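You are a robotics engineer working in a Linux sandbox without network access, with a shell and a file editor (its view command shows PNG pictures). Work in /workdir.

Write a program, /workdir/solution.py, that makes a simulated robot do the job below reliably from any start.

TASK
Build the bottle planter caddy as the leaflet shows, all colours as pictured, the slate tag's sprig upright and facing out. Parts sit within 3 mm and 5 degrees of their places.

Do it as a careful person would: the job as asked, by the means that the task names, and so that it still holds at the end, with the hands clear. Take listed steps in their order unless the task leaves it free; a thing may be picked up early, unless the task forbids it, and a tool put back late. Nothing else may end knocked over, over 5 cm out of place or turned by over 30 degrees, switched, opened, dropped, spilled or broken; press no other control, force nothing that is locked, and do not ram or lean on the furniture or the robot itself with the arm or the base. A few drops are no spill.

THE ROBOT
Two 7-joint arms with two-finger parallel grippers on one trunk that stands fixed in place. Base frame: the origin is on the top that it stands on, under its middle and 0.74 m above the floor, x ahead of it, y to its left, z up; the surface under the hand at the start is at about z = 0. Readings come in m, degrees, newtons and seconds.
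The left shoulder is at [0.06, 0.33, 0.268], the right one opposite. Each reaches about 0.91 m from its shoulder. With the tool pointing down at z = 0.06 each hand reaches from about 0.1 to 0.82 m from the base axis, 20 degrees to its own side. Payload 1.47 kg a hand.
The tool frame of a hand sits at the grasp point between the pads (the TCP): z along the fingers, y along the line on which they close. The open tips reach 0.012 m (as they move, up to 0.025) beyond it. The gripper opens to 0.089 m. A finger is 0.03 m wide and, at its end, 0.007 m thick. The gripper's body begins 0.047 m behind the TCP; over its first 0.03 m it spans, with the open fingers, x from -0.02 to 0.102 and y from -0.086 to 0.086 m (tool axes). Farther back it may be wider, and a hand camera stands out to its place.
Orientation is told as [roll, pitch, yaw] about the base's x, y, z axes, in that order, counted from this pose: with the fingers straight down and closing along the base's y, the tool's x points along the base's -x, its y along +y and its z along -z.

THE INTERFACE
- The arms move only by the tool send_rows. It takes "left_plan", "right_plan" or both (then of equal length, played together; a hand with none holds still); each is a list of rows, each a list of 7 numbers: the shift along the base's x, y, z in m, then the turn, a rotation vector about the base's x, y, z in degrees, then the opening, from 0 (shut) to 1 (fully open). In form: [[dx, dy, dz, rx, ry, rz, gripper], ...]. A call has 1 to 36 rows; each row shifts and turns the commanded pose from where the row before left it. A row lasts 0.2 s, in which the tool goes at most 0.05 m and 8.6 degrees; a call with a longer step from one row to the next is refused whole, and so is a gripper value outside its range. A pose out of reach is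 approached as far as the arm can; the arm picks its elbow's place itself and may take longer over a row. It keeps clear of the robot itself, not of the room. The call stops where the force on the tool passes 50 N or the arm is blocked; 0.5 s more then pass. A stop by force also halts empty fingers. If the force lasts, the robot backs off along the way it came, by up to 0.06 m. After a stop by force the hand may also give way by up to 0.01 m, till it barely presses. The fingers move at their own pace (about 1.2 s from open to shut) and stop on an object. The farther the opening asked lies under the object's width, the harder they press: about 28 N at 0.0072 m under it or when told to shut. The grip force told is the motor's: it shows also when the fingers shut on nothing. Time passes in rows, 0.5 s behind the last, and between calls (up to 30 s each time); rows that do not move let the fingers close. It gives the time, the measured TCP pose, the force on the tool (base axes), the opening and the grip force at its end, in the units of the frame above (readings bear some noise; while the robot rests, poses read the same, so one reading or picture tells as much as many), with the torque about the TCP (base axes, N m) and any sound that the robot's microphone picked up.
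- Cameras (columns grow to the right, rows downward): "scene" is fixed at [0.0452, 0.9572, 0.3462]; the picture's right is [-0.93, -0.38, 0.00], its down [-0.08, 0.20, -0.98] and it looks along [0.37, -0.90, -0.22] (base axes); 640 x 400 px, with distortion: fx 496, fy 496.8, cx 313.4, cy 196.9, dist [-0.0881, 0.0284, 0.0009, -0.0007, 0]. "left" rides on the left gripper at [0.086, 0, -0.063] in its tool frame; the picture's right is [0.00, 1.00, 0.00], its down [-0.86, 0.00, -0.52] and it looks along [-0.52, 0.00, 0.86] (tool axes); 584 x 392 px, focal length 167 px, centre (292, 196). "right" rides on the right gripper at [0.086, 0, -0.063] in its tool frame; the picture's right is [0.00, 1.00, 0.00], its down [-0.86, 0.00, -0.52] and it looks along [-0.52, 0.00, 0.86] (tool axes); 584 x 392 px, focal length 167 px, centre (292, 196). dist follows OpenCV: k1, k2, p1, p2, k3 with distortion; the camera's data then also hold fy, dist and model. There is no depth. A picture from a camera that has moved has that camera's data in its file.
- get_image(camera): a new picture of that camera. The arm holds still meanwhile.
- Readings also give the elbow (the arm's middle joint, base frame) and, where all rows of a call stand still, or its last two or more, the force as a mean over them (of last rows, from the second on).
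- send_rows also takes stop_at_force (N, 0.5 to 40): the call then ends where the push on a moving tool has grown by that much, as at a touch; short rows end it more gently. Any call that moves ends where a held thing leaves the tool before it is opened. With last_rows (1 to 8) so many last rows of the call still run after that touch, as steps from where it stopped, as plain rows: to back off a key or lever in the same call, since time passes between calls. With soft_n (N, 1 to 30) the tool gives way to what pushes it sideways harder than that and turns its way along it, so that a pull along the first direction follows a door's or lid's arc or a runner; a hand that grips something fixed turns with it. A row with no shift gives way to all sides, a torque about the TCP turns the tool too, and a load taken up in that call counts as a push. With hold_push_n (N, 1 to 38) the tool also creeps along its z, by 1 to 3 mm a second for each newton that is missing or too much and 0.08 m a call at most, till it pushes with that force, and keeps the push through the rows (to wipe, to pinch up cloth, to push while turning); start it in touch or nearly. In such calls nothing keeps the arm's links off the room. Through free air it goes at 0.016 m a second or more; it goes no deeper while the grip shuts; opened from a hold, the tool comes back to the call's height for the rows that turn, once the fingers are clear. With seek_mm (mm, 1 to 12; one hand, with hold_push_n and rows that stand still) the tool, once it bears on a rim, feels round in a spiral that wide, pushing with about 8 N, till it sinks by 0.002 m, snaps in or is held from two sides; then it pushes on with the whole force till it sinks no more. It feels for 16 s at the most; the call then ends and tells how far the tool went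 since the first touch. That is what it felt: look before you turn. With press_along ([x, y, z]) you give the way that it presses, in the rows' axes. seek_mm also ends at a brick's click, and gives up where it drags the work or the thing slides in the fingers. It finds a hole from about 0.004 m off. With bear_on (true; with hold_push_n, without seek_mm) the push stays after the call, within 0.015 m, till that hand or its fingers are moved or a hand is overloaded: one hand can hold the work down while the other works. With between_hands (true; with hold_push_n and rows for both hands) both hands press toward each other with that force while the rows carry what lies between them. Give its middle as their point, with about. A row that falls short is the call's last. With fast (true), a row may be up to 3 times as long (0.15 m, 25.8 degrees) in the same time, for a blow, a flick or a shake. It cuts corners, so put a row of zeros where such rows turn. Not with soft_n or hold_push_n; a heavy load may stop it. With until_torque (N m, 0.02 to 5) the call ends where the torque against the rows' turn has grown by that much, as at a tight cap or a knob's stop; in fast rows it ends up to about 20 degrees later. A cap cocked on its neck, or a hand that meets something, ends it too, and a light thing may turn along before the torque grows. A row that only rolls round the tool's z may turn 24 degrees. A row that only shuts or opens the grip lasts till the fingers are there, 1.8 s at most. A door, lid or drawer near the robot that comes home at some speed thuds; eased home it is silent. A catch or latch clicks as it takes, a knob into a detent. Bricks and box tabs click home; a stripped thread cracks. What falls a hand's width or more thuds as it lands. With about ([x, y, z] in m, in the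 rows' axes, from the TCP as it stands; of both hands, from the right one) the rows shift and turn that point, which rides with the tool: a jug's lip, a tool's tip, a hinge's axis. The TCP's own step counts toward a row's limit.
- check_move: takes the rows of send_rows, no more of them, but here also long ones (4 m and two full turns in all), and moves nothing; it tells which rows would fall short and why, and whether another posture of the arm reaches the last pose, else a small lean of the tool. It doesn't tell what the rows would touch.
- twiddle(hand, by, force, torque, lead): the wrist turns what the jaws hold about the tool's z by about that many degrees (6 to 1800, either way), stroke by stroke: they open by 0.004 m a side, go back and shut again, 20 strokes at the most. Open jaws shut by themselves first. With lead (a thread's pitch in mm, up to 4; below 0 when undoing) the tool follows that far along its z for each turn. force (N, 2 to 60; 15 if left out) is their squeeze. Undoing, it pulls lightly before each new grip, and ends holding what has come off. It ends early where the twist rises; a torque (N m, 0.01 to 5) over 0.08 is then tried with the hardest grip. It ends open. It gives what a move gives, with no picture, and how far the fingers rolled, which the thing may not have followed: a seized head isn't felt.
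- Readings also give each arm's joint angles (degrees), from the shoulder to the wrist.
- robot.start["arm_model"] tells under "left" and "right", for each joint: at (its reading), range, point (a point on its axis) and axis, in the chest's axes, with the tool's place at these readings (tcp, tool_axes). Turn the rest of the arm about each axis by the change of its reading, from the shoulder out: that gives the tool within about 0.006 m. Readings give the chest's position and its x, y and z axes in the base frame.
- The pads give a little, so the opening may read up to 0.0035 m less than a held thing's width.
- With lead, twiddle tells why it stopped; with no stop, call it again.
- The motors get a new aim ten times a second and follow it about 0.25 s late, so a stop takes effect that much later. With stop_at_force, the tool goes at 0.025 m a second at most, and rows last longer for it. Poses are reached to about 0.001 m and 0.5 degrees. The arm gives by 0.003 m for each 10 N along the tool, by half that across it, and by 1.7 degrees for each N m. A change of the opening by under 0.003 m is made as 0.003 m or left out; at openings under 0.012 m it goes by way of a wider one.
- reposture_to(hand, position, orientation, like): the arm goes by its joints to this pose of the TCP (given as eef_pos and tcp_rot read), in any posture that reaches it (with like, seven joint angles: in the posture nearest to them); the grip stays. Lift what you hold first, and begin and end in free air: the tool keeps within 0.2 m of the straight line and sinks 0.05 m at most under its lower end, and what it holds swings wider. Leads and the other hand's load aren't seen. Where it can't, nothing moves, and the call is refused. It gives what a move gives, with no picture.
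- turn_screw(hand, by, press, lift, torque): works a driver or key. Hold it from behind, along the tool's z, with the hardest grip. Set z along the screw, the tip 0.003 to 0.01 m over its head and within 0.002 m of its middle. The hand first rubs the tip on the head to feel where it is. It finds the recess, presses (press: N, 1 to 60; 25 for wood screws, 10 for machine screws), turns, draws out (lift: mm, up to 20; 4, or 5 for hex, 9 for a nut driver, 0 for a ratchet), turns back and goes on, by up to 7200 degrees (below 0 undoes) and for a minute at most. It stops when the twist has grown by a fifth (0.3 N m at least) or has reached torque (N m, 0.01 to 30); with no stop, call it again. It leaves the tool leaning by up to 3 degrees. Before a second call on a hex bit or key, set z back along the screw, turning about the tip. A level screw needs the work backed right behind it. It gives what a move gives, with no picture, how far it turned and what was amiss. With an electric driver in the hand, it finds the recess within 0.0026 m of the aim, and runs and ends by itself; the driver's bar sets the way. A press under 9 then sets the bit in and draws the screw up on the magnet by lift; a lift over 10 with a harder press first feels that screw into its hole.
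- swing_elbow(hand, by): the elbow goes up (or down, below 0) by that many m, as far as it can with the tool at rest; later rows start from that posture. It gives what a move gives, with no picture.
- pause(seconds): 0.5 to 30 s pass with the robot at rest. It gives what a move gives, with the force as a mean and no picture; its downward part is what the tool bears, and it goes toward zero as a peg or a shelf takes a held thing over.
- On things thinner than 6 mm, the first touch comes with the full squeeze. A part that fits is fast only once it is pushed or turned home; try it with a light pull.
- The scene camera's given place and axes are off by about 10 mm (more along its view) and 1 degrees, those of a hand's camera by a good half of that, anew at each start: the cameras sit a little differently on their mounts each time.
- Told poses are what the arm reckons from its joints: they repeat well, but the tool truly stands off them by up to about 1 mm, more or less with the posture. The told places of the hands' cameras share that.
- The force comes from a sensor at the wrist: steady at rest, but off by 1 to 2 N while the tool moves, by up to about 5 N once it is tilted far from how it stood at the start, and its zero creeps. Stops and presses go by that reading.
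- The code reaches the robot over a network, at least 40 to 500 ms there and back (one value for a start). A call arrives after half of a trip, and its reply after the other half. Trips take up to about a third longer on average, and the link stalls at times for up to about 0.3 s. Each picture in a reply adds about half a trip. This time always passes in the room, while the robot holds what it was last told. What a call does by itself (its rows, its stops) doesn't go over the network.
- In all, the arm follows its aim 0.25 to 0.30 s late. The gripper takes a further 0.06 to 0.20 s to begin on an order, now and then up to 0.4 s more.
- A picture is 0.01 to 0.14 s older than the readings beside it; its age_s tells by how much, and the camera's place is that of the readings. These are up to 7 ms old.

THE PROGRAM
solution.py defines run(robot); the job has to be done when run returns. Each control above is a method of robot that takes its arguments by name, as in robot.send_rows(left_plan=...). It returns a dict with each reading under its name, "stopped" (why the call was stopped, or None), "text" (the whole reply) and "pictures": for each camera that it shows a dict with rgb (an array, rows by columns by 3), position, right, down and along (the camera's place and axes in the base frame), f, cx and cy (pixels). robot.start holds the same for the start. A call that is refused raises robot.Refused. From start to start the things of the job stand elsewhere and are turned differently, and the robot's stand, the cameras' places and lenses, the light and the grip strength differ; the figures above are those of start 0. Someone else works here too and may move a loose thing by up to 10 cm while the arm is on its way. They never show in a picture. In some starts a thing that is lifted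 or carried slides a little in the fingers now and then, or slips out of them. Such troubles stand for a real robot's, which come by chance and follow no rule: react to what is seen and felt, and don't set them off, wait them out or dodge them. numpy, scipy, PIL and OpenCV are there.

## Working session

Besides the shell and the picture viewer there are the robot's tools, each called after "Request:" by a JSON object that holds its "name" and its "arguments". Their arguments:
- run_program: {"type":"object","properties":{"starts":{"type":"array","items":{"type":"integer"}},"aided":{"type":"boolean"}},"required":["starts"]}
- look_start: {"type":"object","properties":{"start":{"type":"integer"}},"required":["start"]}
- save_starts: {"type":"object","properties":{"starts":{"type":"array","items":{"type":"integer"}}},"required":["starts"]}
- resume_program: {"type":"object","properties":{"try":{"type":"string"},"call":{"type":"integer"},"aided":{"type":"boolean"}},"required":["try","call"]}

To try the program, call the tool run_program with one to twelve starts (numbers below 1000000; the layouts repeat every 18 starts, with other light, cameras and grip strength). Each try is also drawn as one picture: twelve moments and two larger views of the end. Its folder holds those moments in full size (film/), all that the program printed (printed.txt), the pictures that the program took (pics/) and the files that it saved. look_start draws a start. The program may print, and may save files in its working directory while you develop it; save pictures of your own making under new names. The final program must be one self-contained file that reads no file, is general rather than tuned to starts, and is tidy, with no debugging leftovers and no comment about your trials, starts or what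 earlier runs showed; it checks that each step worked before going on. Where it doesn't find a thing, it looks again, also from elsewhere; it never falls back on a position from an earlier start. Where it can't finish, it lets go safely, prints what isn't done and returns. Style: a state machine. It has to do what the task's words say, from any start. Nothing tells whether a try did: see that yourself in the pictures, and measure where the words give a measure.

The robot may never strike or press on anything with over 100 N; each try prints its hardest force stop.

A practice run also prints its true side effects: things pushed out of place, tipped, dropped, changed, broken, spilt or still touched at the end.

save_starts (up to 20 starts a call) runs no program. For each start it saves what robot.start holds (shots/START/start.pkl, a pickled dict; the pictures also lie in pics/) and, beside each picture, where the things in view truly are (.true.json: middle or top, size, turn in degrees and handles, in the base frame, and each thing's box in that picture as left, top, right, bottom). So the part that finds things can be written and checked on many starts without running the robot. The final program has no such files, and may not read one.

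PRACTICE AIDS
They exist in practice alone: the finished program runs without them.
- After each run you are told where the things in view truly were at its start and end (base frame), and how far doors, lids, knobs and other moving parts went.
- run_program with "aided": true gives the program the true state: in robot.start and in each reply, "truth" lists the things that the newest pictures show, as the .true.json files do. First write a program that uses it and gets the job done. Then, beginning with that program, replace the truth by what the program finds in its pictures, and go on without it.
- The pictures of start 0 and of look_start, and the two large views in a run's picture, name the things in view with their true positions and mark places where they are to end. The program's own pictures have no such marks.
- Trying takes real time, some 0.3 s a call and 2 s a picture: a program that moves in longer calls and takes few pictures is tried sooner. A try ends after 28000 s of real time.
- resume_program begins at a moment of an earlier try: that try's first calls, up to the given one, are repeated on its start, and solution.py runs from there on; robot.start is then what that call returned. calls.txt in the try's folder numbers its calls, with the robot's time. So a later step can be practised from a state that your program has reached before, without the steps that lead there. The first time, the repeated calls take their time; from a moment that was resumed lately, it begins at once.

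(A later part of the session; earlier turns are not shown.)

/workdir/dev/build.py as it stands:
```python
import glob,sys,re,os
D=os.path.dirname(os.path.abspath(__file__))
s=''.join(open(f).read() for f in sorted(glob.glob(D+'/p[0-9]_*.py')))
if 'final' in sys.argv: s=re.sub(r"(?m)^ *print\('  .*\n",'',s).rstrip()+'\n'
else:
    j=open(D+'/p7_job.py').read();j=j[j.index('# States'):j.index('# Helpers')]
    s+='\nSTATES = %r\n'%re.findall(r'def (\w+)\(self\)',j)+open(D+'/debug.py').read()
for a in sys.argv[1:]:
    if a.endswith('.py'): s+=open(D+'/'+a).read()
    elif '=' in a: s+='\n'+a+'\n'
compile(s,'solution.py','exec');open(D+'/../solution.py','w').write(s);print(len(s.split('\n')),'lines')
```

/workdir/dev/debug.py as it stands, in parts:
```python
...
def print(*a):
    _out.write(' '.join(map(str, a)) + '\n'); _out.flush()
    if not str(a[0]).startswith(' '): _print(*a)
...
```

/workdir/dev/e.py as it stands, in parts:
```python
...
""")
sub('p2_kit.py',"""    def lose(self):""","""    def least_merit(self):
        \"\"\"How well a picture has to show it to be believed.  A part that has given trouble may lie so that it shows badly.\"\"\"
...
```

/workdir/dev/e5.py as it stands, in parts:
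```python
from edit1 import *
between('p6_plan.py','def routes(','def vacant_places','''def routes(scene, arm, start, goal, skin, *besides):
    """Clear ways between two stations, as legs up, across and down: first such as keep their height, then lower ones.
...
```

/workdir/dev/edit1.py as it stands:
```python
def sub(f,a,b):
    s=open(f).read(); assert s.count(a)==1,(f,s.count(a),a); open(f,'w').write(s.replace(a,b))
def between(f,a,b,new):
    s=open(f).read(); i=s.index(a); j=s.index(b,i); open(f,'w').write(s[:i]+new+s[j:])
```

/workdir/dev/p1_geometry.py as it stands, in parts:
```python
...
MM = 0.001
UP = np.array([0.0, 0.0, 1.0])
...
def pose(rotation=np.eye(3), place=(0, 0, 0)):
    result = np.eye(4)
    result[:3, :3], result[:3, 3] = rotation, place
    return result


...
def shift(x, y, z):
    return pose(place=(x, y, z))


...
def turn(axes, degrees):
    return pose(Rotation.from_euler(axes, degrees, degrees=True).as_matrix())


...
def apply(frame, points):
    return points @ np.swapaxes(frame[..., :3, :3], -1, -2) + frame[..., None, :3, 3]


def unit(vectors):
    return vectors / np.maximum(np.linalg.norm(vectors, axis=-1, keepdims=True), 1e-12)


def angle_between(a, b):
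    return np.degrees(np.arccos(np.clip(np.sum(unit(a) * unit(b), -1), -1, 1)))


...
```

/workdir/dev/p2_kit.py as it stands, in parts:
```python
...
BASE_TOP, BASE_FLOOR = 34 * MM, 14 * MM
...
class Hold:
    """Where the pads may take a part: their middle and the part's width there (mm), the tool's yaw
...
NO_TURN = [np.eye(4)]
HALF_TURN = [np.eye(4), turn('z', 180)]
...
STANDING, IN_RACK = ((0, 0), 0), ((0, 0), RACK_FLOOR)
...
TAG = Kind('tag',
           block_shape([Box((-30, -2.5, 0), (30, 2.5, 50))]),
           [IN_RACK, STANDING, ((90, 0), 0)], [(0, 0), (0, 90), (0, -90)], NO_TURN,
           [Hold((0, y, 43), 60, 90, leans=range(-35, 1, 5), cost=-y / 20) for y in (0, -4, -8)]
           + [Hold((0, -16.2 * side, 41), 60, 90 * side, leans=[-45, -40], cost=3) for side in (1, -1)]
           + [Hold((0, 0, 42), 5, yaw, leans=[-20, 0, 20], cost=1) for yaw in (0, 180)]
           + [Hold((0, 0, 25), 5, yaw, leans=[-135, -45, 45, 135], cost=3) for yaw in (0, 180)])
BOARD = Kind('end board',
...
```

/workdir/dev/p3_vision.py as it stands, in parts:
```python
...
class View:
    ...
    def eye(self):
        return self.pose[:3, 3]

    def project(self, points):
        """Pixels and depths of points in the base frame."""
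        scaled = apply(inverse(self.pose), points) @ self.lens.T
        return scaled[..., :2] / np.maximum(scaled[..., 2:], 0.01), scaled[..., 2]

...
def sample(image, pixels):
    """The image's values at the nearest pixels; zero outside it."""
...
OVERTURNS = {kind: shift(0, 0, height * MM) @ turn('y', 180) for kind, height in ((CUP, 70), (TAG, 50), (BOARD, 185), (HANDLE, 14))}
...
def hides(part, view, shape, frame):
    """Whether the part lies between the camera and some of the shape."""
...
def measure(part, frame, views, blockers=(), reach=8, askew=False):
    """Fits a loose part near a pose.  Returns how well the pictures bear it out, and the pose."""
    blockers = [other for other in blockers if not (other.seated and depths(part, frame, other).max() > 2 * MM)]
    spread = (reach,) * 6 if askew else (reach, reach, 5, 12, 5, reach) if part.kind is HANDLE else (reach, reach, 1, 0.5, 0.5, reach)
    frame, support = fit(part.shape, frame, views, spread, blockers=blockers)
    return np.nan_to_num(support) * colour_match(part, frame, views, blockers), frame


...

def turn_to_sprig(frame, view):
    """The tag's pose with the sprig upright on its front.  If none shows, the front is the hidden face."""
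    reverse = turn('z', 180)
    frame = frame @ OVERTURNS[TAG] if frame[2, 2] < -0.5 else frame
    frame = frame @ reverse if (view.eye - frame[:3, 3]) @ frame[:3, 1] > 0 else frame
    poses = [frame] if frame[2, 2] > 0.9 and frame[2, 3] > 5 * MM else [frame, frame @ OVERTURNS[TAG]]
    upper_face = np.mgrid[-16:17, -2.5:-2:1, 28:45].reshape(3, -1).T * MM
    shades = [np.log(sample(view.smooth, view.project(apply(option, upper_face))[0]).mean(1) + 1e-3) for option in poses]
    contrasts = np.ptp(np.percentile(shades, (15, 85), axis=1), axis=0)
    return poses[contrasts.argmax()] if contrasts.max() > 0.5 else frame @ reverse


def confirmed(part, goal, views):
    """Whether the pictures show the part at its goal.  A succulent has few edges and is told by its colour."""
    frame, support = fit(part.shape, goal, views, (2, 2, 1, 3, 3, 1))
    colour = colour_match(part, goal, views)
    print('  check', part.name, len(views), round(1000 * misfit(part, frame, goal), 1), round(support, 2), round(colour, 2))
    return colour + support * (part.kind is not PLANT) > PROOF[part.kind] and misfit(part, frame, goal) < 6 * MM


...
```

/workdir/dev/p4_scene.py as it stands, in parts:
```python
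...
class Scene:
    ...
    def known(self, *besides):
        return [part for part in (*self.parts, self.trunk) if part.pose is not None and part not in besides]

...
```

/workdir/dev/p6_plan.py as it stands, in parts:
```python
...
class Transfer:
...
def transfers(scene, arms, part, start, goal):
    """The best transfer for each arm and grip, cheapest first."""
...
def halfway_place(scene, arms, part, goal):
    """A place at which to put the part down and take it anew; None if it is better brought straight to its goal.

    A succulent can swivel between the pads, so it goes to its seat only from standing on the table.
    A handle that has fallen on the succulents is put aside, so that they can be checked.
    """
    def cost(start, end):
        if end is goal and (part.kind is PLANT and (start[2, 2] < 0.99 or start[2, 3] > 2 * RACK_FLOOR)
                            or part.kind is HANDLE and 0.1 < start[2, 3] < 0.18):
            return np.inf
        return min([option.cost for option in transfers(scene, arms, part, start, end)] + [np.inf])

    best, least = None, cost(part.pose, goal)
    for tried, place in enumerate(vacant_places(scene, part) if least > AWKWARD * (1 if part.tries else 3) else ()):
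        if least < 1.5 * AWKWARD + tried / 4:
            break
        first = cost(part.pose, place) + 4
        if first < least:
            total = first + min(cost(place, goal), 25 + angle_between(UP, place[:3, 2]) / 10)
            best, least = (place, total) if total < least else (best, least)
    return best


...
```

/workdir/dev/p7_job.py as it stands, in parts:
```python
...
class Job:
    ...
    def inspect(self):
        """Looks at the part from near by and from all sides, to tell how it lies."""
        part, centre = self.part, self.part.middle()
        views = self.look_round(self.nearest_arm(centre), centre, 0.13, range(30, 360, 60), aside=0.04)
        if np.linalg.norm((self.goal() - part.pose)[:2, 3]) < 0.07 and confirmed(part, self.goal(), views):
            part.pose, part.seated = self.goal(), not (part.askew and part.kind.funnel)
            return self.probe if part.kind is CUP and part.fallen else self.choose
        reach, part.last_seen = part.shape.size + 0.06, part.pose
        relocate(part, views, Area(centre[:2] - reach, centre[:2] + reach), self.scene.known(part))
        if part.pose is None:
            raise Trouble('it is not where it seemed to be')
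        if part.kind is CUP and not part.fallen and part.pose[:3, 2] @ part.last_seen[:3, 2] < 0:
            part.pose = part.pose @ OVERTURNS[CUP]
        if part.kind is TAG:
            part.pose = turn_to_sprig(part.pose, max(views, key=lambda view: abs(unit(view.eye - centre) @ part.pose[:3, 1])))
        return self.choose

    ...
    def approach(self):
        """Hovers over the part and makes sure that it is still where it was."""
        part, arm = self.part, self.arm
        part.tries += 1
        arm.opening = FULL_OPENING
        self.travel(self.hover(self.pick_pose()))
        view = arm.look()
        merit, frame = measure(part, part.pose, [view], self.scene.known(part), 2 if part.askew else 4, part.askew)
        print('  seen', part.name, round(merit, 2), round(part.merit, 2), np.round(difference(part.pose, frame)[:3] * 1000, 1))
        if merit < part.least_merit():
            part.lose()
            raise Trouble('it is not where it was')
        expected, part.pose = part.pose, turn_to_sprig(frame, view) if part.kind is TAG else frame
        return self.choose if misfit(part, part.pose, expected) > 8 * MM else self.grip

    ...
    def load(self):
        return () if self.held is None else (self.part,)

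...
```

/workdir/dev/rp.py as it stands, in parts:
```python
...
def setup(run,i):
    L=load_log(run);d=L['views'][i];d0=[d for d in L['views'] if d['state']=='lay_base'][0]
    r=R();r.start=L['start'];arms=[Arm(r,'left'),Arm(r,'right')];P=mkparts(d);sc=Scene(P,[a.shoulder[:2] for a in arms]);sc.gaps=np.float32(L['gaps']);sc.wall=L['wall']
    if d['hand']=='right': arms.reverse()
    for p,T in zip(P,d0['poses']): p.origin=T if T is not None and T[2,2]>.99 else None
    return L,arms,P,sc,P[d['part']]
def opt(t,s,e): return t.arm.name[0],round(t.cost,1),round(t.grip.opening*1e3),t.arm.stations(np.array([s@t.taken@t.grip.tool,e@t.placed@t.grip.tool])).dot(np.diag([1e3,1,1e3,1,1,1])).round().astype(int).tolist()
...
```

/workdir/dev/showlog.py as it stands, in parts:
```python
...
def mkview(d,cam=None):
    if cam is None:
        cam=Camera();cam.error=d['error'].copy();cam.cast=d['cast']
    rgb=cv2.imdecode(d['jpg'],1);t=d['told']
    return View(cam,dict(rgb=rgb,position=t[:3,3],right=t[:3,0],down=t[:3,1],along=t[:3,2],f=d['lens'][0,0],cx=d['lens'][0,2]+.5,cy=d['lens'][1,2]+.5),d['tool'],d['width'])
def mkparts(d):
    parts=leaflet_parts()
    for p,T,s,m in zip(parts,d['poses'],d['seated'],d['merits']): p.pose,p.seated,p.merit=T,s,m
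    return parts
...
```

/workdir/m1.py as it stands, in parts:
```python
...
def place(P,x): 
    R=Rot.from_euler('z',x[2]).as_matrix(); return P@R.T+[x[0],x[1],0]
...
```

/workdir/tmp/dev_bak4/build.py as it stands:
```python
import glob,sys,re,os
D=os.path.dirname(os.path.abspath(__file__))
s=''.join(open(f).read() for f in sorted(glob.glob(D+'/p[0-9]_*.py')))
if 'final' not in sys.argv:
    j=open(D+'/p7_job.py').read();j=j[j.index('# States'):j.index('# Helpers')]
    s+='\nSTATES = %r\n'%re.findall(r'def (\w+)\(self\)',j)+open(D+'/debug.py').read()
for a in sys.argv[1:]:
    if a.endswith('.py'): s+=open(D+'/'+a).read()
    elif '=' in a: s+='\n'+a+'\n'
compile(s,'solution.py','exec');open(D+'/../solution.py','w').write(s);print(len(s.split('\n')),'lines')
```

```bash
cd /workdir/dev; sed -n 288,350p p3_vision.py; cat rp.py t47.py t48.py; cat debug.py
```

```text
        scores = np.maximum(scores, results)
    marks = apply(frames, shape.middle + np.diag(shape.extent / 2 * ((0, 0, 1) if part.kind.round else 1)))
    found = []
    while len(found) < 24 and scores.max() > 0:
        best = scores.argmax()
        apart = np.linalg.norm(marks - marks[best], axis=2)
        scores *= np.where(apart.max(1) < 13 * MM, 0, np.where(apart.mean(1) < 1.5 * shape.size, 0.9, 1))
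        if not any(overlap(part, frames[best], other) for other in known):
            found.append(frames[best])
    return found


# ------------------------------------------------------------------------ measuring a part

def edge_equations(view, clear, shape, frame, window):
    """Looks for each model edge in the picture, within a window across it.

    Returns the edge points, how many pixels each moves across its edge for a shift of the point,
    how many pixels the edge that was found lies off, and how distinct it is (0 to 1).
    """
    samples = shape.outline(apply(inverse(frame), view.eye[None])[0])
    points, tangents = apply(frame, samples[:, :3]), samples[:, 3:] @ frame[:3, :3].T
    pixels, depth = view.project(points)
    seen = sample(clear, pixels) & (depth > 0.03) & (angle_between(tangents, points - view.eye) % 170 > 10)
    heights = apply(frame, shape.corners)[:, 2]
    if frame[2, 2] > 0.9 and heights.min() > 8 * MM and heights.max() > BASE_TOP + 20 * MM:
        seen &= points[:, 2] > BASE_TOP
    points, tangents, pixels, depth = points[seen], tangents[seen], pixels[seen], depth[seen]
    if not len(points):
        return np.zeros((0, 3)), np.zeros((0, 3)), np.zeros(0), np.zeros(0)
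    along = unit(view.project(points + 0.1 * MM * tangents)[0] - pixels)
    across = np.c_[-along[:, 1], along[:, 0]]
    slopes = np.stack([np.sum((view.project(points + 0.01 * MM * axis)[0] - pixels) * across, 1)
                       for axis in np.eye(3)], 1) / (0.01 * MM)
    reach = np.clip(window * np.linalg.norm(slopes, axis=1), 1.2, 14)[:, None]
    offsets = np.arange(-np.ceil(reach.max()) - 2, np.ceil(reach.max()) + 2.1, 0.25)
    probes, light = pixels[:, None] + offsets[:, None] * across[:, None], view.light
    profile = sum(cv2.remap(light, np.float32(probes + side * along[:, None]), None, cv2.INTER_CUBIC,
                            borderMode=cv2.BORDER_REPLICATE) for side in (-1, 0, 1)) / 3
    steep = np.linalg.norm(ndimage.gaussian_filter1d(profile, 2.2, axis=1, order=1), axis=2)
    contrast = 4 * steep / (np.linalg.norm(ndimage.gaussian_filter1d(profile, 4, axis=1), axis=2) + 0.03)
    distinct = contrast ** 2 / (contrast ** 2 + 0.1 ** 2)
    peak = (steep >= np.roll(steep, 1, 1)) & (steep >= np.roll(steep, -1, 1)) & (np.abs(offsets) <= reach)
    merit = peak * distinct * np.exp(-0.5 * (offsets / reach) ** 2)
    rows, best = np.arange(len(points)), np.clip(merit.argmax(1), 1, len(offsets) - 2)
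    before, at, after = (steep[rows, best + i] for i in (-1, 0, 1))
    found = offsets[best] + 0.125 * (before - after) / np.minimum(before - 2 * at + after, -1e-9)
    return points, slopes, found, np.where(merit.max(1) > 0, distinct[rows, best], 0)


def fit(shape, frame, views, spread, window=5 * MM, blockers=(), about=None, cameras=()):
    """Refines a pose until the shape's edges lie on those in the pictures.

    spread tells how far the pose may plausibly be off: three shifts (mm) and three turns (degrees)
    in the frame `about`, by default a level one in the shape's middle.  The mounts of the listed
    cameras are refined too.
    Returns the pose and the share of the edge samples that the pictures confirm (NaN if too few show).
    """
    if about is None:
        about = shift(*apply(frame, shape.middle[None])[0]) @ turn('z', np.degrees(np.arctan2(frame[1, 0], frame[0, 0])))
    axes, pivot = about[:3, :3], about[:3, 3]
    stiffness = np.concatenate([np.multiply(spread, [MM] * 3 + [np.pi / 180] * 3)] + [MOUNT_ERROR / 2] * len(cameras)) ** -2
    moved, support = np.zeros(len(stiffness)), 0.0
"""offline planner at a logged view"""
from final import *
import time
class R: pass
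def setup(run,i):
    L=load_log(run);d=L['views'][i];d0=[d for d in L['views'] if d['state']=='lay_base'][0]
    r=R();r.start=L['start'];arms=[Arm(r,'left'),Arm(r,'right')];P=mkparts(d);sc=Scene(P,[a.shoulder[:2] for a in arms]);sc.gaps=np.float32(L['gaps']);sc.wall=L['wall']
    if d['hand']=='right': arms.reverse()
    for p,T in zip(P,d0['poses']): p.origin=T if T is not None and T[2,2]>.99 else None
    return L,arms,P,sc,P[d['part']]
def opt(t,s,e): return t.arm.name[0],round(t.cost,1),round(t.grip.opening*1e3),t.arm.stations(np.array([s@t.taken@t.grip.tool,e@t.placed@t.grip.tool])).dot(np.diag([1e3,1,1e3,1,1,1])).round().astype(int).tolist()
if __name__=='__main__':
    L,arms,P,sc,p=setup(sys.argv[1],int(sys.argv[2]));goal=P[0].pose@p.seat;print(p.name,p.middle()*1e3,p.pose[:3,2].round(2).tolist())
    for t in transfers(sc,arms,p,p.pose,goal)[:4]: print('direct',*opt(t,p.pose,goal))
    t0=time.time();V=vacant_places(sc,p);print(len(V),'places',time.time()-t0)
    for pl in [v for v in V if v[2,2]>.99][:4]: print(pl[:3,3]*1e3,[opt(t,p.pose,pl) for t in transfers(sc,arms,p,p.pose,pl)[:1]])
    t0=time.time();h=halfway_place(sc,arms,p,goal);print('halfway',None if h is None else (h[:3,3]*1e3,h[2,2]),time.time()-t0)
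from rp import *
L,arms,P,sc,p=setup(sys.argv[1],int(sys.argv[2]));print(p.pose.round(3))
for arm in arms:
  for g in grips(p.kind):
    for tw in p.kind.twins:
        T=(p.pose@tw@g.tool)[None]
        if T[0,2,2]>-.57: continue
        pts=apply(T,hand_skin(g.opening));gp=sc.gap(pts,p)[0];k=gp.argmin()
        print(arm.name,np.round(g.middle*1e3),round(g.opening*1e3),arm.stations(T)[0]*[1e3,1,1e3,1,1,1],'bend',arm.bends(T).round(),'gap',round(gp[k]*1e3,1),pts[0,k]*1e3,pose_costs(sc,arm,T,g.opening,p))
"""sprig contrast against facing"""
from final import *
out=[]
for f in sorted(glob.glob('/workdir/runs/0[123]*/log.pkl')):
    run=f.split('/')[-2]
    if int(run[:3])<20: continue
    L=pickle.load(open(f,'rb'));V=L['views']
    for i,d in enumerate(V):
        if d['part']==10 and d['state'] in('approach','inspect','verify') and d['poses'][10] is not None:
            P=mkparts(d);p=P[10];v=mkview(d);T=p.pose
            if d['state']=='approach': T=measure(p,T,[v],[],4,T[2,2]<.99)[1]
            fc=unit(v.eye-p.middle())@-T[:3,1];F=T if fc>0 else T@turn('z',180)
            up=np.mgrid[-16:17,-2.5:-2:1,28:45].reshape(3,-1).T*MM
            c=[np.ptp(np.percentile(np.log(sample(v.smooth,v.project(apply(o,up))[0]).mean(1)+1e-3),(15,85))) for o in (F,F@OVERTURNS[TAG])]
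            out.append((d['state'],run,i,round(fc,2),round(T[2,2],1),int(T[2,3]*1e3),int(np.linalg.norm(v.eye-p.middle())*1e3),np.round(c,2).tolist()))
pickle.dump(out,open('../tmp/sprig.pkl','wb'))
A=[o for o in out if o[0]=='approach' and o[4]==1 and o[5]>5]
print('rack',sorted((float(o[3]),o[7][0]) for o in A))
print('verify',sorted((float(o[3]),o[7][0]) for o in out if o[0]=='verify')[::3])
for o in out:
    if o not in A and o[0]!='verify' and not(o[1]=='035_start76' and o[2]>200): print(o[0][0],o[1][4:],*o[2:],end=' | ')


# ---- development hooks (not part of the final program)
import pickle, time
np.set_printoptions(precision=1, suppress=True, linewidth=200)
LOG = {'views': [], 'truth': {}, 'events': []}
_T0 = time.time()
_out = open('log.txt', 'w')
_print = print
def print(*a):
    _out.write(' '.join(map(str, a)) + '\n'); _out.flush()
    if not str(a[0]).startswith(' '): _print(*a)
class Spy:
    def __init__(s, robot):
        s.r, s.start, s.Refused, s.n, s.t, s.job = robot, robot.start, robot.Refused, 0, 0, None
    def __getattr__(s, name):
        def call(**k):
            r = getattr(s.r, name)(**k); s.n += 1; s.t = r.get('t', s.t)
            if name == 'send_rows':
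                h = 'left' if 'left_plan' in k else 'right'; rows = np.array(k[h + '_plan'])
                print('    #%d t%.0f %s n%d d%s r%s g%.0f %s-> p%s w%.1f F%s j%s %s' % (s.n, s.t, h[0], len(rows), rows[:, :3].sum(0) * 1e3, rows[:, 3:6].sum(0), rows[-1, 6] * 89,
                      'F%g ' % k['stop_at_force'] if 'stop_at_force' in k else 'press ' if 'soft_n' in k else '', np.array(r[h + '_eef_pos']) * 1e3, r[h + '_grip_width'] * 1e3, np.array(r[h + '_ft_force']), np.int32(r[h + '_joint angles']), (r['stopped'] or '').replace('the force on the tool changed by as much as was asked', 'touch')[:90]))
                extra = [l for l in r['text'].split('\n') if 'reach' in l or 'sound' in l or 'heard' in l]
                if extra: print('    !!', extra)
            elif name == 'check_move':
                print('    #%d check %s' % (s.n, r['text'][:20] + re.sub(r'^[^(]*', '', r['text'])[:200]))
            elif name == 'get_image':
                s.truth = r.get('truth')
            else:
                h = k['hand']; print('    #%d %s %s -> p%s j%s %s' % (s.n, name, h[0], np.array(r[h + '_eef_pos']) * 1e3, np.int32(r[h + '_joint angles']), r['stopped'] or ''))
            return r
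        return call
_look = Arm.look
def look(self):
    v = _look(self); job = self.robot.job
    LOG['views'].append(dict(n=self.robot.n, hand=self.name, jpg=cv2.imencode('.png', v.rgb)[1], told=v.told, lens=v.lens, tool=v.tool, width=v.width, error=self.camera.error.copy(), cast=self.camera.cast,
                             poses=[p.pose for p in job.parts], seated=[p.seated for p in job.parts], merits=[p.merit for p in job.parts], held=job.held, part=job.parts.index(job.part), state=job.now, truth=self.robot.truth))
    print('    #%d view %d' % (self.robot.n, len(LOG['views']) - 1))
    return v
Arm.look = look
def _wrap(name):
    f = getattr(Job, name)
    def g(self):
        self.now = name
        print(' [%s] %s t%.0f real%.0f' % (name, self.part.name, self.robot.t, time.time() - _T0))
        r = f(self)
        if name == 'plan' and self.transfer:
            t = self.transfer; print('  option', t.arm.name, round(t.cost, 1), 'open', t.grip.opening, t.arm.stations(np.array([self.pick_pose(), self.goal() @ t.placed @ t.grip.tool])).dot(np.diag([1e3, 1, 1e3, 1, 1, 1])).round().tolist())
        if name in ('survey', 'lay_base'):
            print('  cams', [difference(np.eye(4), a.camera.error) * ([1e3] * 3 + [57.3] * 3) for a in sorted(self.arms, key=lambda a: a.name)])
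        if name == 'survey':
            LOG['gaps'] = np.float16(self.scene.gaps[:, :, :60]); LOG['wall'] = self.scene.wall; print('  wall', self.scene.wall)
            for p in self.parts: print('  found', p.name, None if p.pose is None else p.middle() * 1e3, round(p.merit, 2))
        return r
    setattr(Job, name, g)
for _n in STATES: _wrap(_n)
def run(robot):
    spy = Spy(robot); job = spy.job = Job(spy); job.now = ''
    LOG['start'] = {k: v for k, v in robot.start.items() if k != 'pictures'}
    try:
        job.run()
    finally:
        import resource
        print('sim', spy.t, 'MB', resource.getrusage(0).ru_maxrss // 1024, 'cpu', round(time.process_time()), 'real', round(time.time() - _T0), 'views', len(LOG['views']))
        pickle.dump(LOG, open('log.pkl', 'wb'))
```

```bash
cd /workdir/dev; cat > e6.py <<'EOF'
from edit1 import *
sub('p2_kit.py', """[IN_RACK, STANDING, ((90, 0), 0)], [(0, 0), (0, 90), (0, -90)], NO_TURN,""",
 """[IN_RACK, STANDING, ((90, 0), 0)], [(0, 0), (0, 90), (0, -90), (90, 0), (-90, 0)], NO_TURN,""")
sub('p2_kit.py', """           + [Hold((0, 0, 42), 5, yaw, leans=[-20, 0, 20], cost=1) for yaw in (0, 180)]
""", """           + [Hold((0, -8.5 * side, 25), 60, 90 * side, leans=[-90], cost=3) for side in (1, -1)]
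           + [Hold((0, -8.5 * side, 25), 50, roll=90 * side, leans=[0], cost=3) for side in (1, -1)]
           + [Hold((0, 0, 42), 5, yaw, leans=[-20, 0, 20], cost=1) for yaw in (0, 180)]
""")
EOF
python3 e6.py; python3 build.py; cat final.py | head -40; python3 t47.py 035_start76 193 | cut -c1-200; python3 rp.py 035_start76 193
```

```text
2019 lines
"""final.py RUNPREFIX: last true error (mm, against the true base) and tilt of each seated part, from the aided logs"""
from showlog import *
import os
np.set_printoptions(precision=1,suppress=True,linewidth=200)
def tname(p):
    w=p.name.split();return {'base':'caddy base','cup':w[0]+' bottle cup','neck':w[0]+' bottle neck','succulent':p.name,'tag':'engraved slate tag','board':'end board','handle':'handle bar'}[w[-1]]
def true_of(d,p,near):
    c=[x for x in d['truth'] or [] if x['name']==tname(p)]
    return min(c,key=lambda x:np.linalg.norm(x['centre']-near)) if c else None
if __name__=='__main__':
  for f in sorted(glob.glob(f'/workdir/runs/{sys.argv[1]}*/log.pkl')):
    L=pickle.load(open(f,'rb'));out=[]
    for k in range(1,14):
        for d in L['views'][::-1]:
            P=mkparts(d);p=P[k]
            if P[0].pose is None or not p.seated and not(d['state']=='verify' and d['part']==k): continue
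            b=true_of(d,P[0],P[0].middle())
            if not b: continue
            B=P[0].pose.copy();B[:2,3]=b['centre'][:2]
            m=apply(B@p.seat,p.shape.middle[None])[0];x=true_of(d,p,m)
            if x and np.linalg.norm(x['centre']-m)<.1:
                out.append('%s%.1f/%d'%(p.kind.name[0],1e3*np.linalg.norm((x['centre']-m)[:2]),x['tilt']));break
    print(f.split('/')[-2],' '.join(out))
[[-0.9 -0.   0.5  0.3]
 [ 0.5 -0.   0.9  0.3]
 [ 0.   1.   0.   0. ]
 [ 0.   0.   0.   1. ]]
left [ 0. 16. 41.] 76 [277.5  -0.2  25.6  59.2 -38.6  23. ] bend [60.] gap -1.0 [365.2 285.7  24.1] [inf]
left [ 0. 16. 41.] 67 [277.5  -0.2  25.6  59.2 -38.6  23. ] bend [60.] gap -0.0 [360.4 286.5  22.3] [inf]
left [ 0. 16. 41.] 76 [277.8  -0.1  24.9  59.1 -42.9  25.7] bend [64.] gap -0.6 [365.5 286.2  25.4] [inf]
left [ 0. 16. 41.] 67 [277.8  -0.1  24.9  59.1 -42.9  25.7] bend [64.] gap -0.1 [360.6 286.8  23.7] [inf]
left [ 0.  8. 25.] 76 [266.1  -4.6  21.1  63.6   0.1  -0. ] bend [19.] gap -1.7 [368.1 282.7  23. ] [inf]
left [ 0.  8. 25.] 67 [266.1  -4.6  21.1  63.6   0.1  -0. ] bend [19.] gap -1.0 [364.2 285.1  20.4] [inf]
left [ 0.  8. 25.] 66 [266.1  -4.6  22.5 153.6   0.1  -0. ] bend [20.] gap 2.6 [419.3 245.6 121.5] [6.6]
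left [ 0.  8. 25.] 57 [266.1  -4.6  22.5 153.6   0.1  -0. ] bend [20.] gap 2.6 [419.3 245.6 121.5] [6.3]
right [ 0. 16. 41.] 76 [714.9  67.2  25.6 351.8   6.4  44.5] bend [121.] gap -1.0 [365.2 285.7  24.1] [inf]
right [ 0. 16. 41.] 67 [714.9  67.2  25.6 351.8   6.4  44.5] bend [121.] gap -0.0 [360.4 286.5  22.3] [inf]
right [ 0. 16. 41.] 76 [715.5  67.2  24.9 351.8   7.1  49.4] bend [125.] gap -0.6 [365.5 286.2  25.4] [inf]
right [ 0. 16. 41.] 67 [715.5  67.2  24.9 351.8   7.1  49.4] bend [125.] gap -0.1 [360.6 286.8  23.7] [inf]
right [ 0.  8. 25.] 76 [691.4  67.4  21.1 351.5   0.   -0.1] bend [60.] gap -1.7 [368.1 282.7  23. ] [inf]
right [ 0.  8. 25.] 67 [691.4  67.4  21.1 351.5   0.   -0.1] bend [60.] gap -1.0 [364.2 285.1  20.4] [inf]
right [ 0.  8. 25.] 66 [691.4  67.4  22.5  81.5   0.   -0.1] bend [60.] gap 2.6 [419.3 245.6 121.5] [7.5]
right [ 0.  8. 25.] 57 [691.4  67.4  22.5  81.5   0.   -0.1] bend [60.] gap 2.6 [419.3 245.6 121.5] [7.2]
slate tag [325.2 308.5   1.6] [0.52, 0.86, 0.0]
289 places 1.1734015941619873
[289.6 215.2  11. ] []
[325.2 308.5   0. ] []
[325.2 308.5   0. ] []
[325.2 308.5   0. ] []
halfway (array([398. , 700.2,   2.5]), np.float64(2.220446049250313e-16)) 5.955493211746216
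```

```bash
cd /workdir/dev; cat > t49.py <<'EOF'
from rp import *
L,arms,P,sc,p=setup(sys.argv[1],int(sys.argv[2]));goal=P[0].pose@p.seat
for flip in (np.eye(4),turn('z',180),OVERTURNS[TAG],OVERTURNS[TAG]@turn('z',180)):
    p.pose=L['views'][int(sys.argv[2])]['poses'][10]@flip;p.tries=1
    for k in range(4):
        t0=time.time();h=halfway_place(sc,arms,p,goal)
        T=transfers(sc,arms,p,p.pose,goal if h is None else h)
        print(k,'goal' if h is None else ((h[:3,3]*1e3).round(),h[2,:3].round(1)),opt(T[0],p.pose,goal if h is None else h) if T else None,round(time.time()-t0,1))
        if h is None: break
        p.pose=h
    print()
EOF
python3 t49.py 035_start76 193
```

```text
0 (array([398., 700.,   2.]), array([0., 1., 0.])) ('l', np.float64(10.3), 66, [[266, -5, 23, 154, 0, 0], [503, 50, 23, 175, 0, 0]]) 6.7
1 (array([380., 718.,   0.]), array([0., 0., 1.])) ('l', np.float64(16.9), 76, [[506, 53, 26, 82, -45, 6], [501, 48, 49, 87, 45, -2]]) 7.9
2 goal ('l', np.float64(1.8), 76, [[504, 52, 54, 263, -15, 2], [277, 56, 67, 180, 0, 15]]) 2.2

0 (array([265., 312.,   2.]), array([ 0., -1.,  0.])) ('l', np.float64(11.2), 57, [[266, -5, 23, 334, 0, 0], [188, 0, 23, 45, 0, 0]]) 6.1
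1 goal ('l', np.float64(16.1), 67, [[172, 6, 26, 129, -35, -29], [290, 56, 62, 180, 0, 45]]) 2.4

0 (array([557., 153.,   2.]), array([0., 1., 0.])) ('l', np.float64(6.9), 57, [[266, -5, 23, 334, 0, 0], [504, -21, 23, 291, 0, 0]]) 2.8
1 (array([550., 170.,   2.]), array([0., 1., 0.])) ('l', np.float64(3.5), 76, [[504, -21, 22, 201, 0, 0], [504, -21, 22, 246, 0, 0]]) 2.2
2 (array([557., 153.,   2.]), array([0., 1., 0.])) ('l', np.float64(3.8), 76, [[504, -21, 22, 246, 0, 0], [504, -21, 22, 201, 0, 0]]) 2.2
3 (array([550., 170.,   2.]), array([0., 1., 0.])) ('l', np.float64(3.5), 76, [[504, -21, 22, 201, 0, 0], [504, -21, 22, 246, 0, 0]]) 2.3

0 (array([265., 312.,   2.]), array([ 0., -1.,  0.])) ('l', np.float64(14.4), 66, [[266, -5, 23, 154, 0, 0], [188, 0, 23, 45, 0, 0]]) 2.7
1 goal ('l', np.float64(16.1), 67, [[172, 6, 26, 129, -35, -29], [290, 56, 62, 180, 0, 45]]) 1.1
```

```bash
cd /workdir/dev; cat > e7.py <<'EOF'
from edit1 import *
sub('p6_plan.py', """    best, least = None, cost(part.pose, goal)
""", """    def detour(place):
        \"\"\"A guess at the cost from a place by way of yet another.  A part that would lie as it does now must be fit to be stood up there.\"\"\"
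        if place[2, :3] @ part.pose[2, :3] < 0.9:
            return 25 + angle_between(UP, place[:3, 2]) / 10
        return 35 + min(cost(place, shift(*place[:2, 3], 0) @ turn('z', yaw) @ part.kind.perches[0]) for yaw in (0, 90, 180, 270))

    best, least = None, cost(part.pose, goal)
""")
sub('p6_plan.py', """            total = first + min(cost(place, goal), 25 + angle_between(UP, place[:3, 2]) / 10)
""", """            total = first + min(cost(place, goal), detour(place) if first + 25 < least else np.inf)
""")
EOF
python3 e7.py; python3 build.py; python3 t49.py 035_start76 193
```

```text
2025 lines
0 (array([153., 687.,   2.]), array([0., 1., 0.])) ('l', np.float64(10.3), 66, [[266, -5, 23, 154, 0, 0], [383, 79, 23, 146, 0, 0]]) 15.1
1 (array([135., 705.,   0.]), array([0., 0., 1.])) ('l', np.float64(8.1), 76, [[396, 82, 26, 53, -36, 27], [388, 75, 49, 105, 44, 11]]) 8.7
2 goal ('l', np.float64(1.9), 76, [[381, 80, 54, 280, -15, -3], [277, 56, 67, 180, 0, 15]]) 2.3

0 (array([265., 312.,   2.]), array([ 0., -1.,  0.])) ('l', np.float64(11.2), 57, [[266, -5, 23, 334, 0, 0], [188, 0, 23, 45, 0, 0]]) 6.7
1 goal ('l', np.float64(16.1), 67, [[172, 6, 26, 129, -35, -29], [290, 56, 62, 180, 0, 45]]) 2.5

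0 (array([380., 743.,   2.]), array([0., 1., 0.])) ('l', np.float64(6.8), 57, [[266, -5, 23, 334, 0, 0], [503, 50, 23, 310, 0, 0]]) 11.8
1 (array([380., 718.,   0.]), array([0., 0., 1.])) ('l', np.float64(7.8), 76, [[485, 49, 26, 221, 30, -34], [488, 53, 49, 307, -36, -27]]) 3.0
2 goal ('l', np.float64(2.0), 76, [[510, 50, 54, 130, 11, 10], [277, 56, 67, 180, 0, 15]]) 1.4

0 (array([265., 312.,   2.]), array([ 0., -1.,  0.])) ('l', np.float64(14.4), 66, [[266, -5, 23, 154, 0, 0], [188, 0, 23, 45, 0, 0]]) 3.6
1 goal ('l', np.float64(16.1), 67, [[172, 6, 26, 129, -35, -29], [290, 56, 62, 180, 0, 45]]) 1.1
```

```bash
cd /workdir/dev; cat > e8.py <<'EOF'
from edit1 import *
between('p3_vision.py', 'def turn_to_sprig(', 'def confirmed(', '''def turn_to_sprig(frame, views, blockers):
    """The tag's pose with the sprig upright on its front.  A place on it that does not show counts for more than a blank one."""
    def contrast(option):
        sprig = apply(option, np.mgrid[-16:17, -2.5:-2:1, 28:45].reshape(3, -1).T * MM)
        sunk = sprig[:, 2].mean() < BASE_TOP and apply(option, TAG.shape.corners)[:, 2].min() > 5 * MM
        facings = {view: unit(sprig.mean(0) - view.eye) @ option[:3, 1] for view in views}
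        for view in sorted(views, key=facings.get, reverse=True):
            pixels, clear = view.project(sprig)[0], view.clear([part for part in blockers if hides(part, view, TAG.shape, frame)])
            if facings[view] > 0.4 and not sunk and sample(clear, pixels).mean() > 0.9:
                return np.ptp(np.percentile(np.log(sample(view.smooth, pixels).mean(1) + 1e-3), (15, 85)))
        return 0.6

    return max((frame @ end @ side for end in (np.eye(4), OVERTURNS[TAG]) for side in HALF_TURN), key=contrast)


''')
sub('p7_job.py', "turn_to_sprig(part.pose, max(views, key=lambda view: abs(unit(view.eye - centre) @ part.pose[:3, 1])))", "turn_to_sprig(part.pose, views, self.scene.known(part))")
sub('p7_job.py', "turn_to_sprig(frame, view) if", "turn_to_sprig(frame, [view], self.scene.known(part)) if")
EOF
python3 e8.py; python3 build.py; grep -n "def turn_to_sprig" -A18 p3_vision.py | tail -6
cat > t50.py <<'EOF'
"""new turn_to_sprig on all logged tag views"""
from final import *
import builtins,itertools
def scores(frame,views,bl):
    got=[]
    real=builtins.max
    def spy(it,key):
        it=list(it);k=[key(o) for o in it];got.append(k);return it[int(np.argmax(k))]
    turn_to_sprig.__globals__['max']=spy
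    try: turn_to_sprig(frame,views,bl)
    finally: del turn_to_sprig.__globals__['max']
    return np.round(got[0],1).tolist()
rack=[]
for f in sorted(glob.glob('/workdir/runs/0[123]*/log.pkl')):
    run=f.split('/')[-2]
    if int(run[:3])<20: continue
    L=pickle.load(open(f,'rb'));V=L['views']
    for (part,state),g in itertools.groupby(enumerate(V),key=lambda x:(x[1]['part'],x[1]['state'])):
        g=list(g)
        if part!=10 or state not in('approach','inspect') : continue
        i,d=g[-1]
        if d['poses'][10] is None: continue
        P=mkparts(d);p=P[10];vs=[mkview(x) for _,x in g];T=p.pose;bl=[q for q in P if q is not p and q.pose is not None]
        m,T=measure(p,T,vs,bl,4,T[2,2]<.99)
        s=scores(T,vs,bl)
        if state=='approach' and T[2,2]>.99 and T[2,3]>5e-3: rack.append((s,run[4:]))
        else: print(state[0],run,i,len(vs),round(m,2),T[2,:3].round(1),int(T[2,3]*1e3),s)
print(len(rack))
from collections import Counter
print(Counter(int(np.argmax(s)) for s,_ in rack))
print(sorted(s[0] for s,_ in rack));print(sorted(s[1] for s,_ in rack))
EOF
python3 t50.py
```

```text
2028 lines
519-
520-
521-def confirmed(part, goal, views):
522-    """Whether the pictures show the part at its goal.  A succulent has few edges and is told by its colour."""
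523-    frame, support = fit(part.shape, goal, views, (2, 2, 1, 3, 3, 1))
524-    colour = colour_match(part, goal, views)
i 021_start18 128 6 0.38 [-0. -0.  1.] 11 [0.3, 0.6, 0.6, 0.6]
i 021_start18 139 6 0.48 [ 0. -0.  1.] 0 [0.2, 1.4, 0.2, 0.6]
a 021_start18 140 1 0.78 [-0.  0.  1.] -1 [1.8, 0.6, 0.2, 0.6]
i 021_start21 266 6 0.49 [ 0. -0.  1.] 0 [0.8, 0.1, 0.8, 0.2]
a 021_start21 267 1 0.72 [ 0. -0.  1.] -1 [1.8, 0.6, 0.3, 0.6]
i 022_start31 241 6 0.47 [0. 0. 1.] 11 [0.6, 1.8, 0.6, 0.6]
i 022_start34 143 6 0.22 [-0.  0.  1.] 9 [0.6, 2.4, 0.6, 0.6]
a 022_start34 144 1 0.5 [ 0.3 -0.1  0.9] 19 [2.0, 0.6, 0.6, 0.6]
i 022_start34 157 6 0.49 [-0.  1.  0.] 1 [0.6, 1.1, 0.6, 0.2]
a 022_start34 158 1 0.54 [ 0. -1.  0.] 0 [1.3, 0.6, 0.2, 0.6]
i 023_start25 187 6 0.43 [-0.  0.  1.] 12 [0.6, 1.2, 0.6, 0.6]
i 035_start76 193 6 0.47 [0. 1. 0.] 1 [0.6, 1.2, 0.6, 0.2]
i 035_start76 211 6 0.45 [0. 1. 0.] 1 [0.6, 1.2, 0.6, 0.1]
i 035_start76 229 6 0.47 [0. 1. 0.] 1 [0.6, 1.1, 0.6, 0.2]
i 035_start76 247 6 0.45 [0. 1. 0.] 1 [0.6, 1.3, 0.6, 0.2]
i 035_start76 259 6 0.45 [0. 1. 0.] 1 [0.6, 1.2, 0.6, 0.2]
i 035_start76 277 6 0.47 [0. 1. 0.] 1 [0.6, 1.1, 0.6, 0.2]
i 035_start77 206 6 0.46 [ 0. -0.  1.] 12 [0.6, 2.3, 0.6, 0.6]
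i 035_start78 180 6 0.5 [0. 0. 1.] 10 [0.6, 2.0, 0.6, 0.6]
i 035_start78 197 6 0.45 [ 0. -0.  1.] -1 [1.5, 0.1, 0.5, 0.3]
a 035_start78 198 1 0.62 [0. 0. 1.] -1 [1.9, 0.6, 0.3, 0.6]
52
Counter({0: 52})
[0.6, 0.6, 0.6, 1.5, 1.5, 1.6, 1.6, 1.6, 1.7, 1.7, 1.8, 1.8, 1.9, 1.9, 1.9, 1.9, 1.9, 2.0, 2.0, 2.0, 2.0, 2.0, 2.0, 2.1, 2.1, 2.1, 2.1, 2.1, 2.1, 2.2, 2.2, 2.2, 2.2, 2.2, 2.2, 2.2, 2.2, 2.2, 2.2, 2.2, 2.2, 2.2, 2.2, 2.3, 2.3, 2.3, 2.3, 2.3, 2.3, 2.3, 2.5, 2.5]
[0.6, 0.6, 0.6, 0.6, 0.6, 0.6, 0.6, 0.6, 0.6, 0.6, 0.6, 0.6, 0.6, 0.6, 0.6, 0.6, 0.6, 0.6, 0.6, 0.6, 0.6, 0.6, 0.6, 0.6, 0.6, 0.6, 0.6, 0.6, 0.6, 0.6, 0.6, 0.6, 0.6, 0.6, 0.6, 0.6, 0.6, 0.6, 0.6, 0.6, 0.6, 0.6, 0.6, 0.6, 0.6, 0.6, 0.6, 0.6, 0.6, 0.6, 0.6, 0.6]
```

```bash
cd /workdir/dev; cat xresume.py xdrop.py; cat sl.sh; grep -n "view 20[3-8]$" ../runs/035_start79/log.txt; grep -n "view 204$" -B6 -A28 ../runs/035_start79/log.txt | cut -c1-170
```

```text
# ---- development only: go on from a logged view (RESUME = (run, view index)); resume_program at that view's call
def _survey(self):
    L = pickle.load(open('/workdir/runs/%s/log.pkl' % RESUME[0], 'rb')); V = L['views']; d = V[RESUME[1]]
    first = next(v for v in V if v['state'] != 'survey')
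    for p, T, T0, s, m in zip(self.parts, d['poses'], first['poses'], d['seated'], d['merits']):
        p.pose, p.seated, p.merit, p.origin = T, s, m, T0
        if T is None: p.last_seen, p.fallen, p.askew = next(v['poses'][self.parts.index(p)] for v in V[RESUME[1]::-1] if v['poses'][self.parts.index(p)] is not None), True, True
    self.base.origin = None
    for v in V[:RESUME[1] + 1]:
        a = next(a for a in self.arms if a.name == v['hand']); a.camera.error, a.camera.cast = v['error'], v['cast']
    self.arms.sort(key=lambda a: a.name != d['hand'])
    self.scene.gaps = np.float32(L['gaps']); self.scene.wall = L['wall']
    return self.choose
Job.survey = _survey

# ---- injected drops (development only): DROPS = chance per part index, MOST_DROPS per run
DROPS = {k: 0.3 for k in range(1, 14)}
MOST_DROPS = 99
_plain = Spy.__getattr__
_D = dict(rng=None, due={}, n=0)
def _getattr(s, name):
    call = _plain(s, name)
    if name != 'send_rows': return call
    def send(**k):
        job = s.job
        if _D['rng'] is None: _D['rng'] = np.random.default_rng(int(s.start['pictures']['left']['rgb'].sum()))
        rng = _D['rng']; i = job.parts.index(job.part)
        if job.held is None or i == 0 or 'soft_n' in k or job.now not in ('grip', 'carry'): return call(**k)
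        if i not in _D['due']: _D['due'][i] = rng.integers(1, 32) if rng.random() < DROPS.get(i, 0) and _D['n'] < MOST_DROPS else 1e9
        key = 'left_plan' if 'left_plan' in k else 'right_plan'; rows = [list(r) for r in k[key]]
        if job.now == 'carry' and np.sum(np.array(rows)[:, 2]) < -0.005: _D['due'][i] = min(_D['due'][i], len(rows) - 1) if _D['due'][i] < 1e8 else 1e9
        if _D['due'][i] >= len(rows):
            _D['due'][i] -= len(rows); return call(**k)
        n = int(_D['due'][i]); _D['due'][i] = 1e9; _D['n'] += 1; shut = rows[0][6]
        rows = rows[:n + 4]
        for r in rows[n:]: r[6] = min(1.0, shut + 0.26)
        r = call(**{key: rows}); call(**{key: [[0, 0, 0, 0, 0, 0, rows[-1][6]]] * 3}); r = call(**{key: [[0, 0, 0, 0, 0, 0, shut]]})
        print(' DROP', job.part.name, np.round(r[key[:-5] + '_eef_pos'], 3).tolist())
        return dict(r, stopped='the held thing left the tool')
    return send
Spy.__getattr__ = _getattr
#!/bin/bash
# sl.sh RUN 'start regex' N : compact log excerpt
awk -v pat="$2" '$0 ~ pat {f=1} f' /workdir/runs/$1/log.txt | head -${3:-40} | sed -E 's/ r\[[^]]*\]//; s/ +/ /g; s/\[ /[/g; s/stopped in row [0-9]+ \((left|right) hand\): //; s/ real[0-9]+//' | if [ -z "$4" ]; then sed -E 's/ j\[[^]]*\]//'; else cat; fi | cut -c1-${W:-170}
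1365:    #1062 view 203
1372:    #1065 view 204
1385:    #1073 view 205
1391:    #1077 view 206
1399:    #1084 view 207
1406:    #1088 view 208
1366-  held left end board [73 75 58 51 46 50 52 51 75] 8 [ 0.7  0.2  0.3 -0.   0.3  0. ]
1367-  seated? 1.4 -0.7
1368- [release] left end board t1489 real1267
1369-    #1063 t1490 l n1 d[0. 0. 0.] r[-0. -0. -0.] g53 -> p[309.9 331.5 192. ] w53.2 F[-0.1 -0.3  0. ] j[ 10 -45  -9 159  -7  65  95] 
1370-    #1064 t1493 l n8 d[ 0.   0.  79.9] r[-0. -0. -0.] g53 -> p[309.3 332.2 271.7] w53.2 F[ 0.3  0.  -0.3] j[  9 -47  -7 147  -5  79  95] 
1371- [verify] left end board t1493 real1270
1372:    #1065 view 204
1373-  check left end board 1 2.3 0.74 0.46
1374- [choose] left end board t1493 real1271
1375- [plan] right end board t1493 real1271
1376-    #1066 check every row is in reac
1377-    #1067 check every row is in reac
1378-    #1068 check every row is in reac
1379-  option left 0.3 open 0.028 [[570.0, -49.0, 188.0, 318.0, 0.0, -0.0], [346.0, -44.0, 189.0, 224.0, 0.0, -0.0]]
1380- [approach] right end board t1493 real1274
1381-    #1069 check every row is in reac
1382-    #1070 t1498 l n13 d[ 125.3 -432.4    0. ] r[ 0.4 -0.   0.1] g89 -> p[ 435.2 -101.   271.5] w88.7 F[-0.1 -0.8 -0.4] j[ 33  19  18  85  -6  75 142] 
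1383-    #1071 reposture_to l -> p[ 435.2 -101.   271.2] j[ 44  18   5  86  -1  75 139] 
1384-    #1072 t1500 l n1 d[ -0.6   0.8 -13.5] r[ 0.4 -0.  -0.1] g89 -> p[ 434.4 -100.4  258.1] w88.7 F[ 0.1 -0.2  0. ] j[ 44  18   5  87  -2  73 139] 
1385-    #1073 view 205
1386-  seen right end board 0.58 0.51 [ 0.4  0.4 -0.3]
1387- [grip] right end board t1500 real1277
1388-    #1074 t1501 l n3 d[  0.5   0.4 -10. ] r[-0.   0.1  1. ] g28 -> p[ 435.3 -100.1  248.5] w27.5 F[ 0.  -0.3  0. ] j[ 44  18   5  89  -2  71 140] 
1389-    #1075 t1505 l n16 d[ -0.4   0.1 -61.1] r[-0.   0.2  0. ] g28 F5 -> p[ 434.4 -100.3  187.4] w27.5 F[ 0.1  0.  -0.2] j[ 44  21   5  95  -2  63 140] 
1390-    #1076 t1507 l n1 d[0. 0. 0.] r[-0. -0.  0.] g0 -> p[ 434.5 -100.2  187.2] w12.0 F[ 0.5 -0.1  0. ] j[ 44  21   5  96  -2  63 140] 
1391-    #1077 view 206
1392-    #1078 t1509 l n9 d[-0.1 -0.2 87.5] r[ 0. -0.  0.] g0 -> p[434.1 -99.4 274.4] w12.0 F[-0.1  0.  -0.8] j[ 44  18   5  85  -1  76 140] 
1393- [carry] right end board t1509 real1284
1394-    #1079 check every row is in reac
1395-    #1080 check every row is in reac
1396-    #1081 t1511 l n2 d[ 0.  -0.  40.3] r[-0. -0.  0.] g0 -> p[ 434.3 -100.3  315.3] w12.0 F[ 0.   0.  -0.5] j[ 44  19   5  77  -1  83 140] 
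1397-    #1082 t1514 l n14 d[-125.5  188.6   -0.6] r[  0.    0.1 -90.9] g0 -> p[308.9  89.2 313.9] w12.0 F[ 0.4 -0.5 -0.3] j[ 45 -25  -1 127   0  78  44] 
1398-    #1083 t1515 l n2 d[ -0.1  -0.9 -39.2] r[-0.2 -0.1 -0.1] g0 -> p[309.1  87.9 274.8] w12.0 F[ 0.1 -0.2 -0.7] j[ 45 -25  -1 133   0  71  44] 
1399-    #1084 view 207
1400-  held right end board [79 78 78 81 82 81 83 83 79] 0 [-2.4  0.1 -1.5  0.  -0.3  0. ]
```

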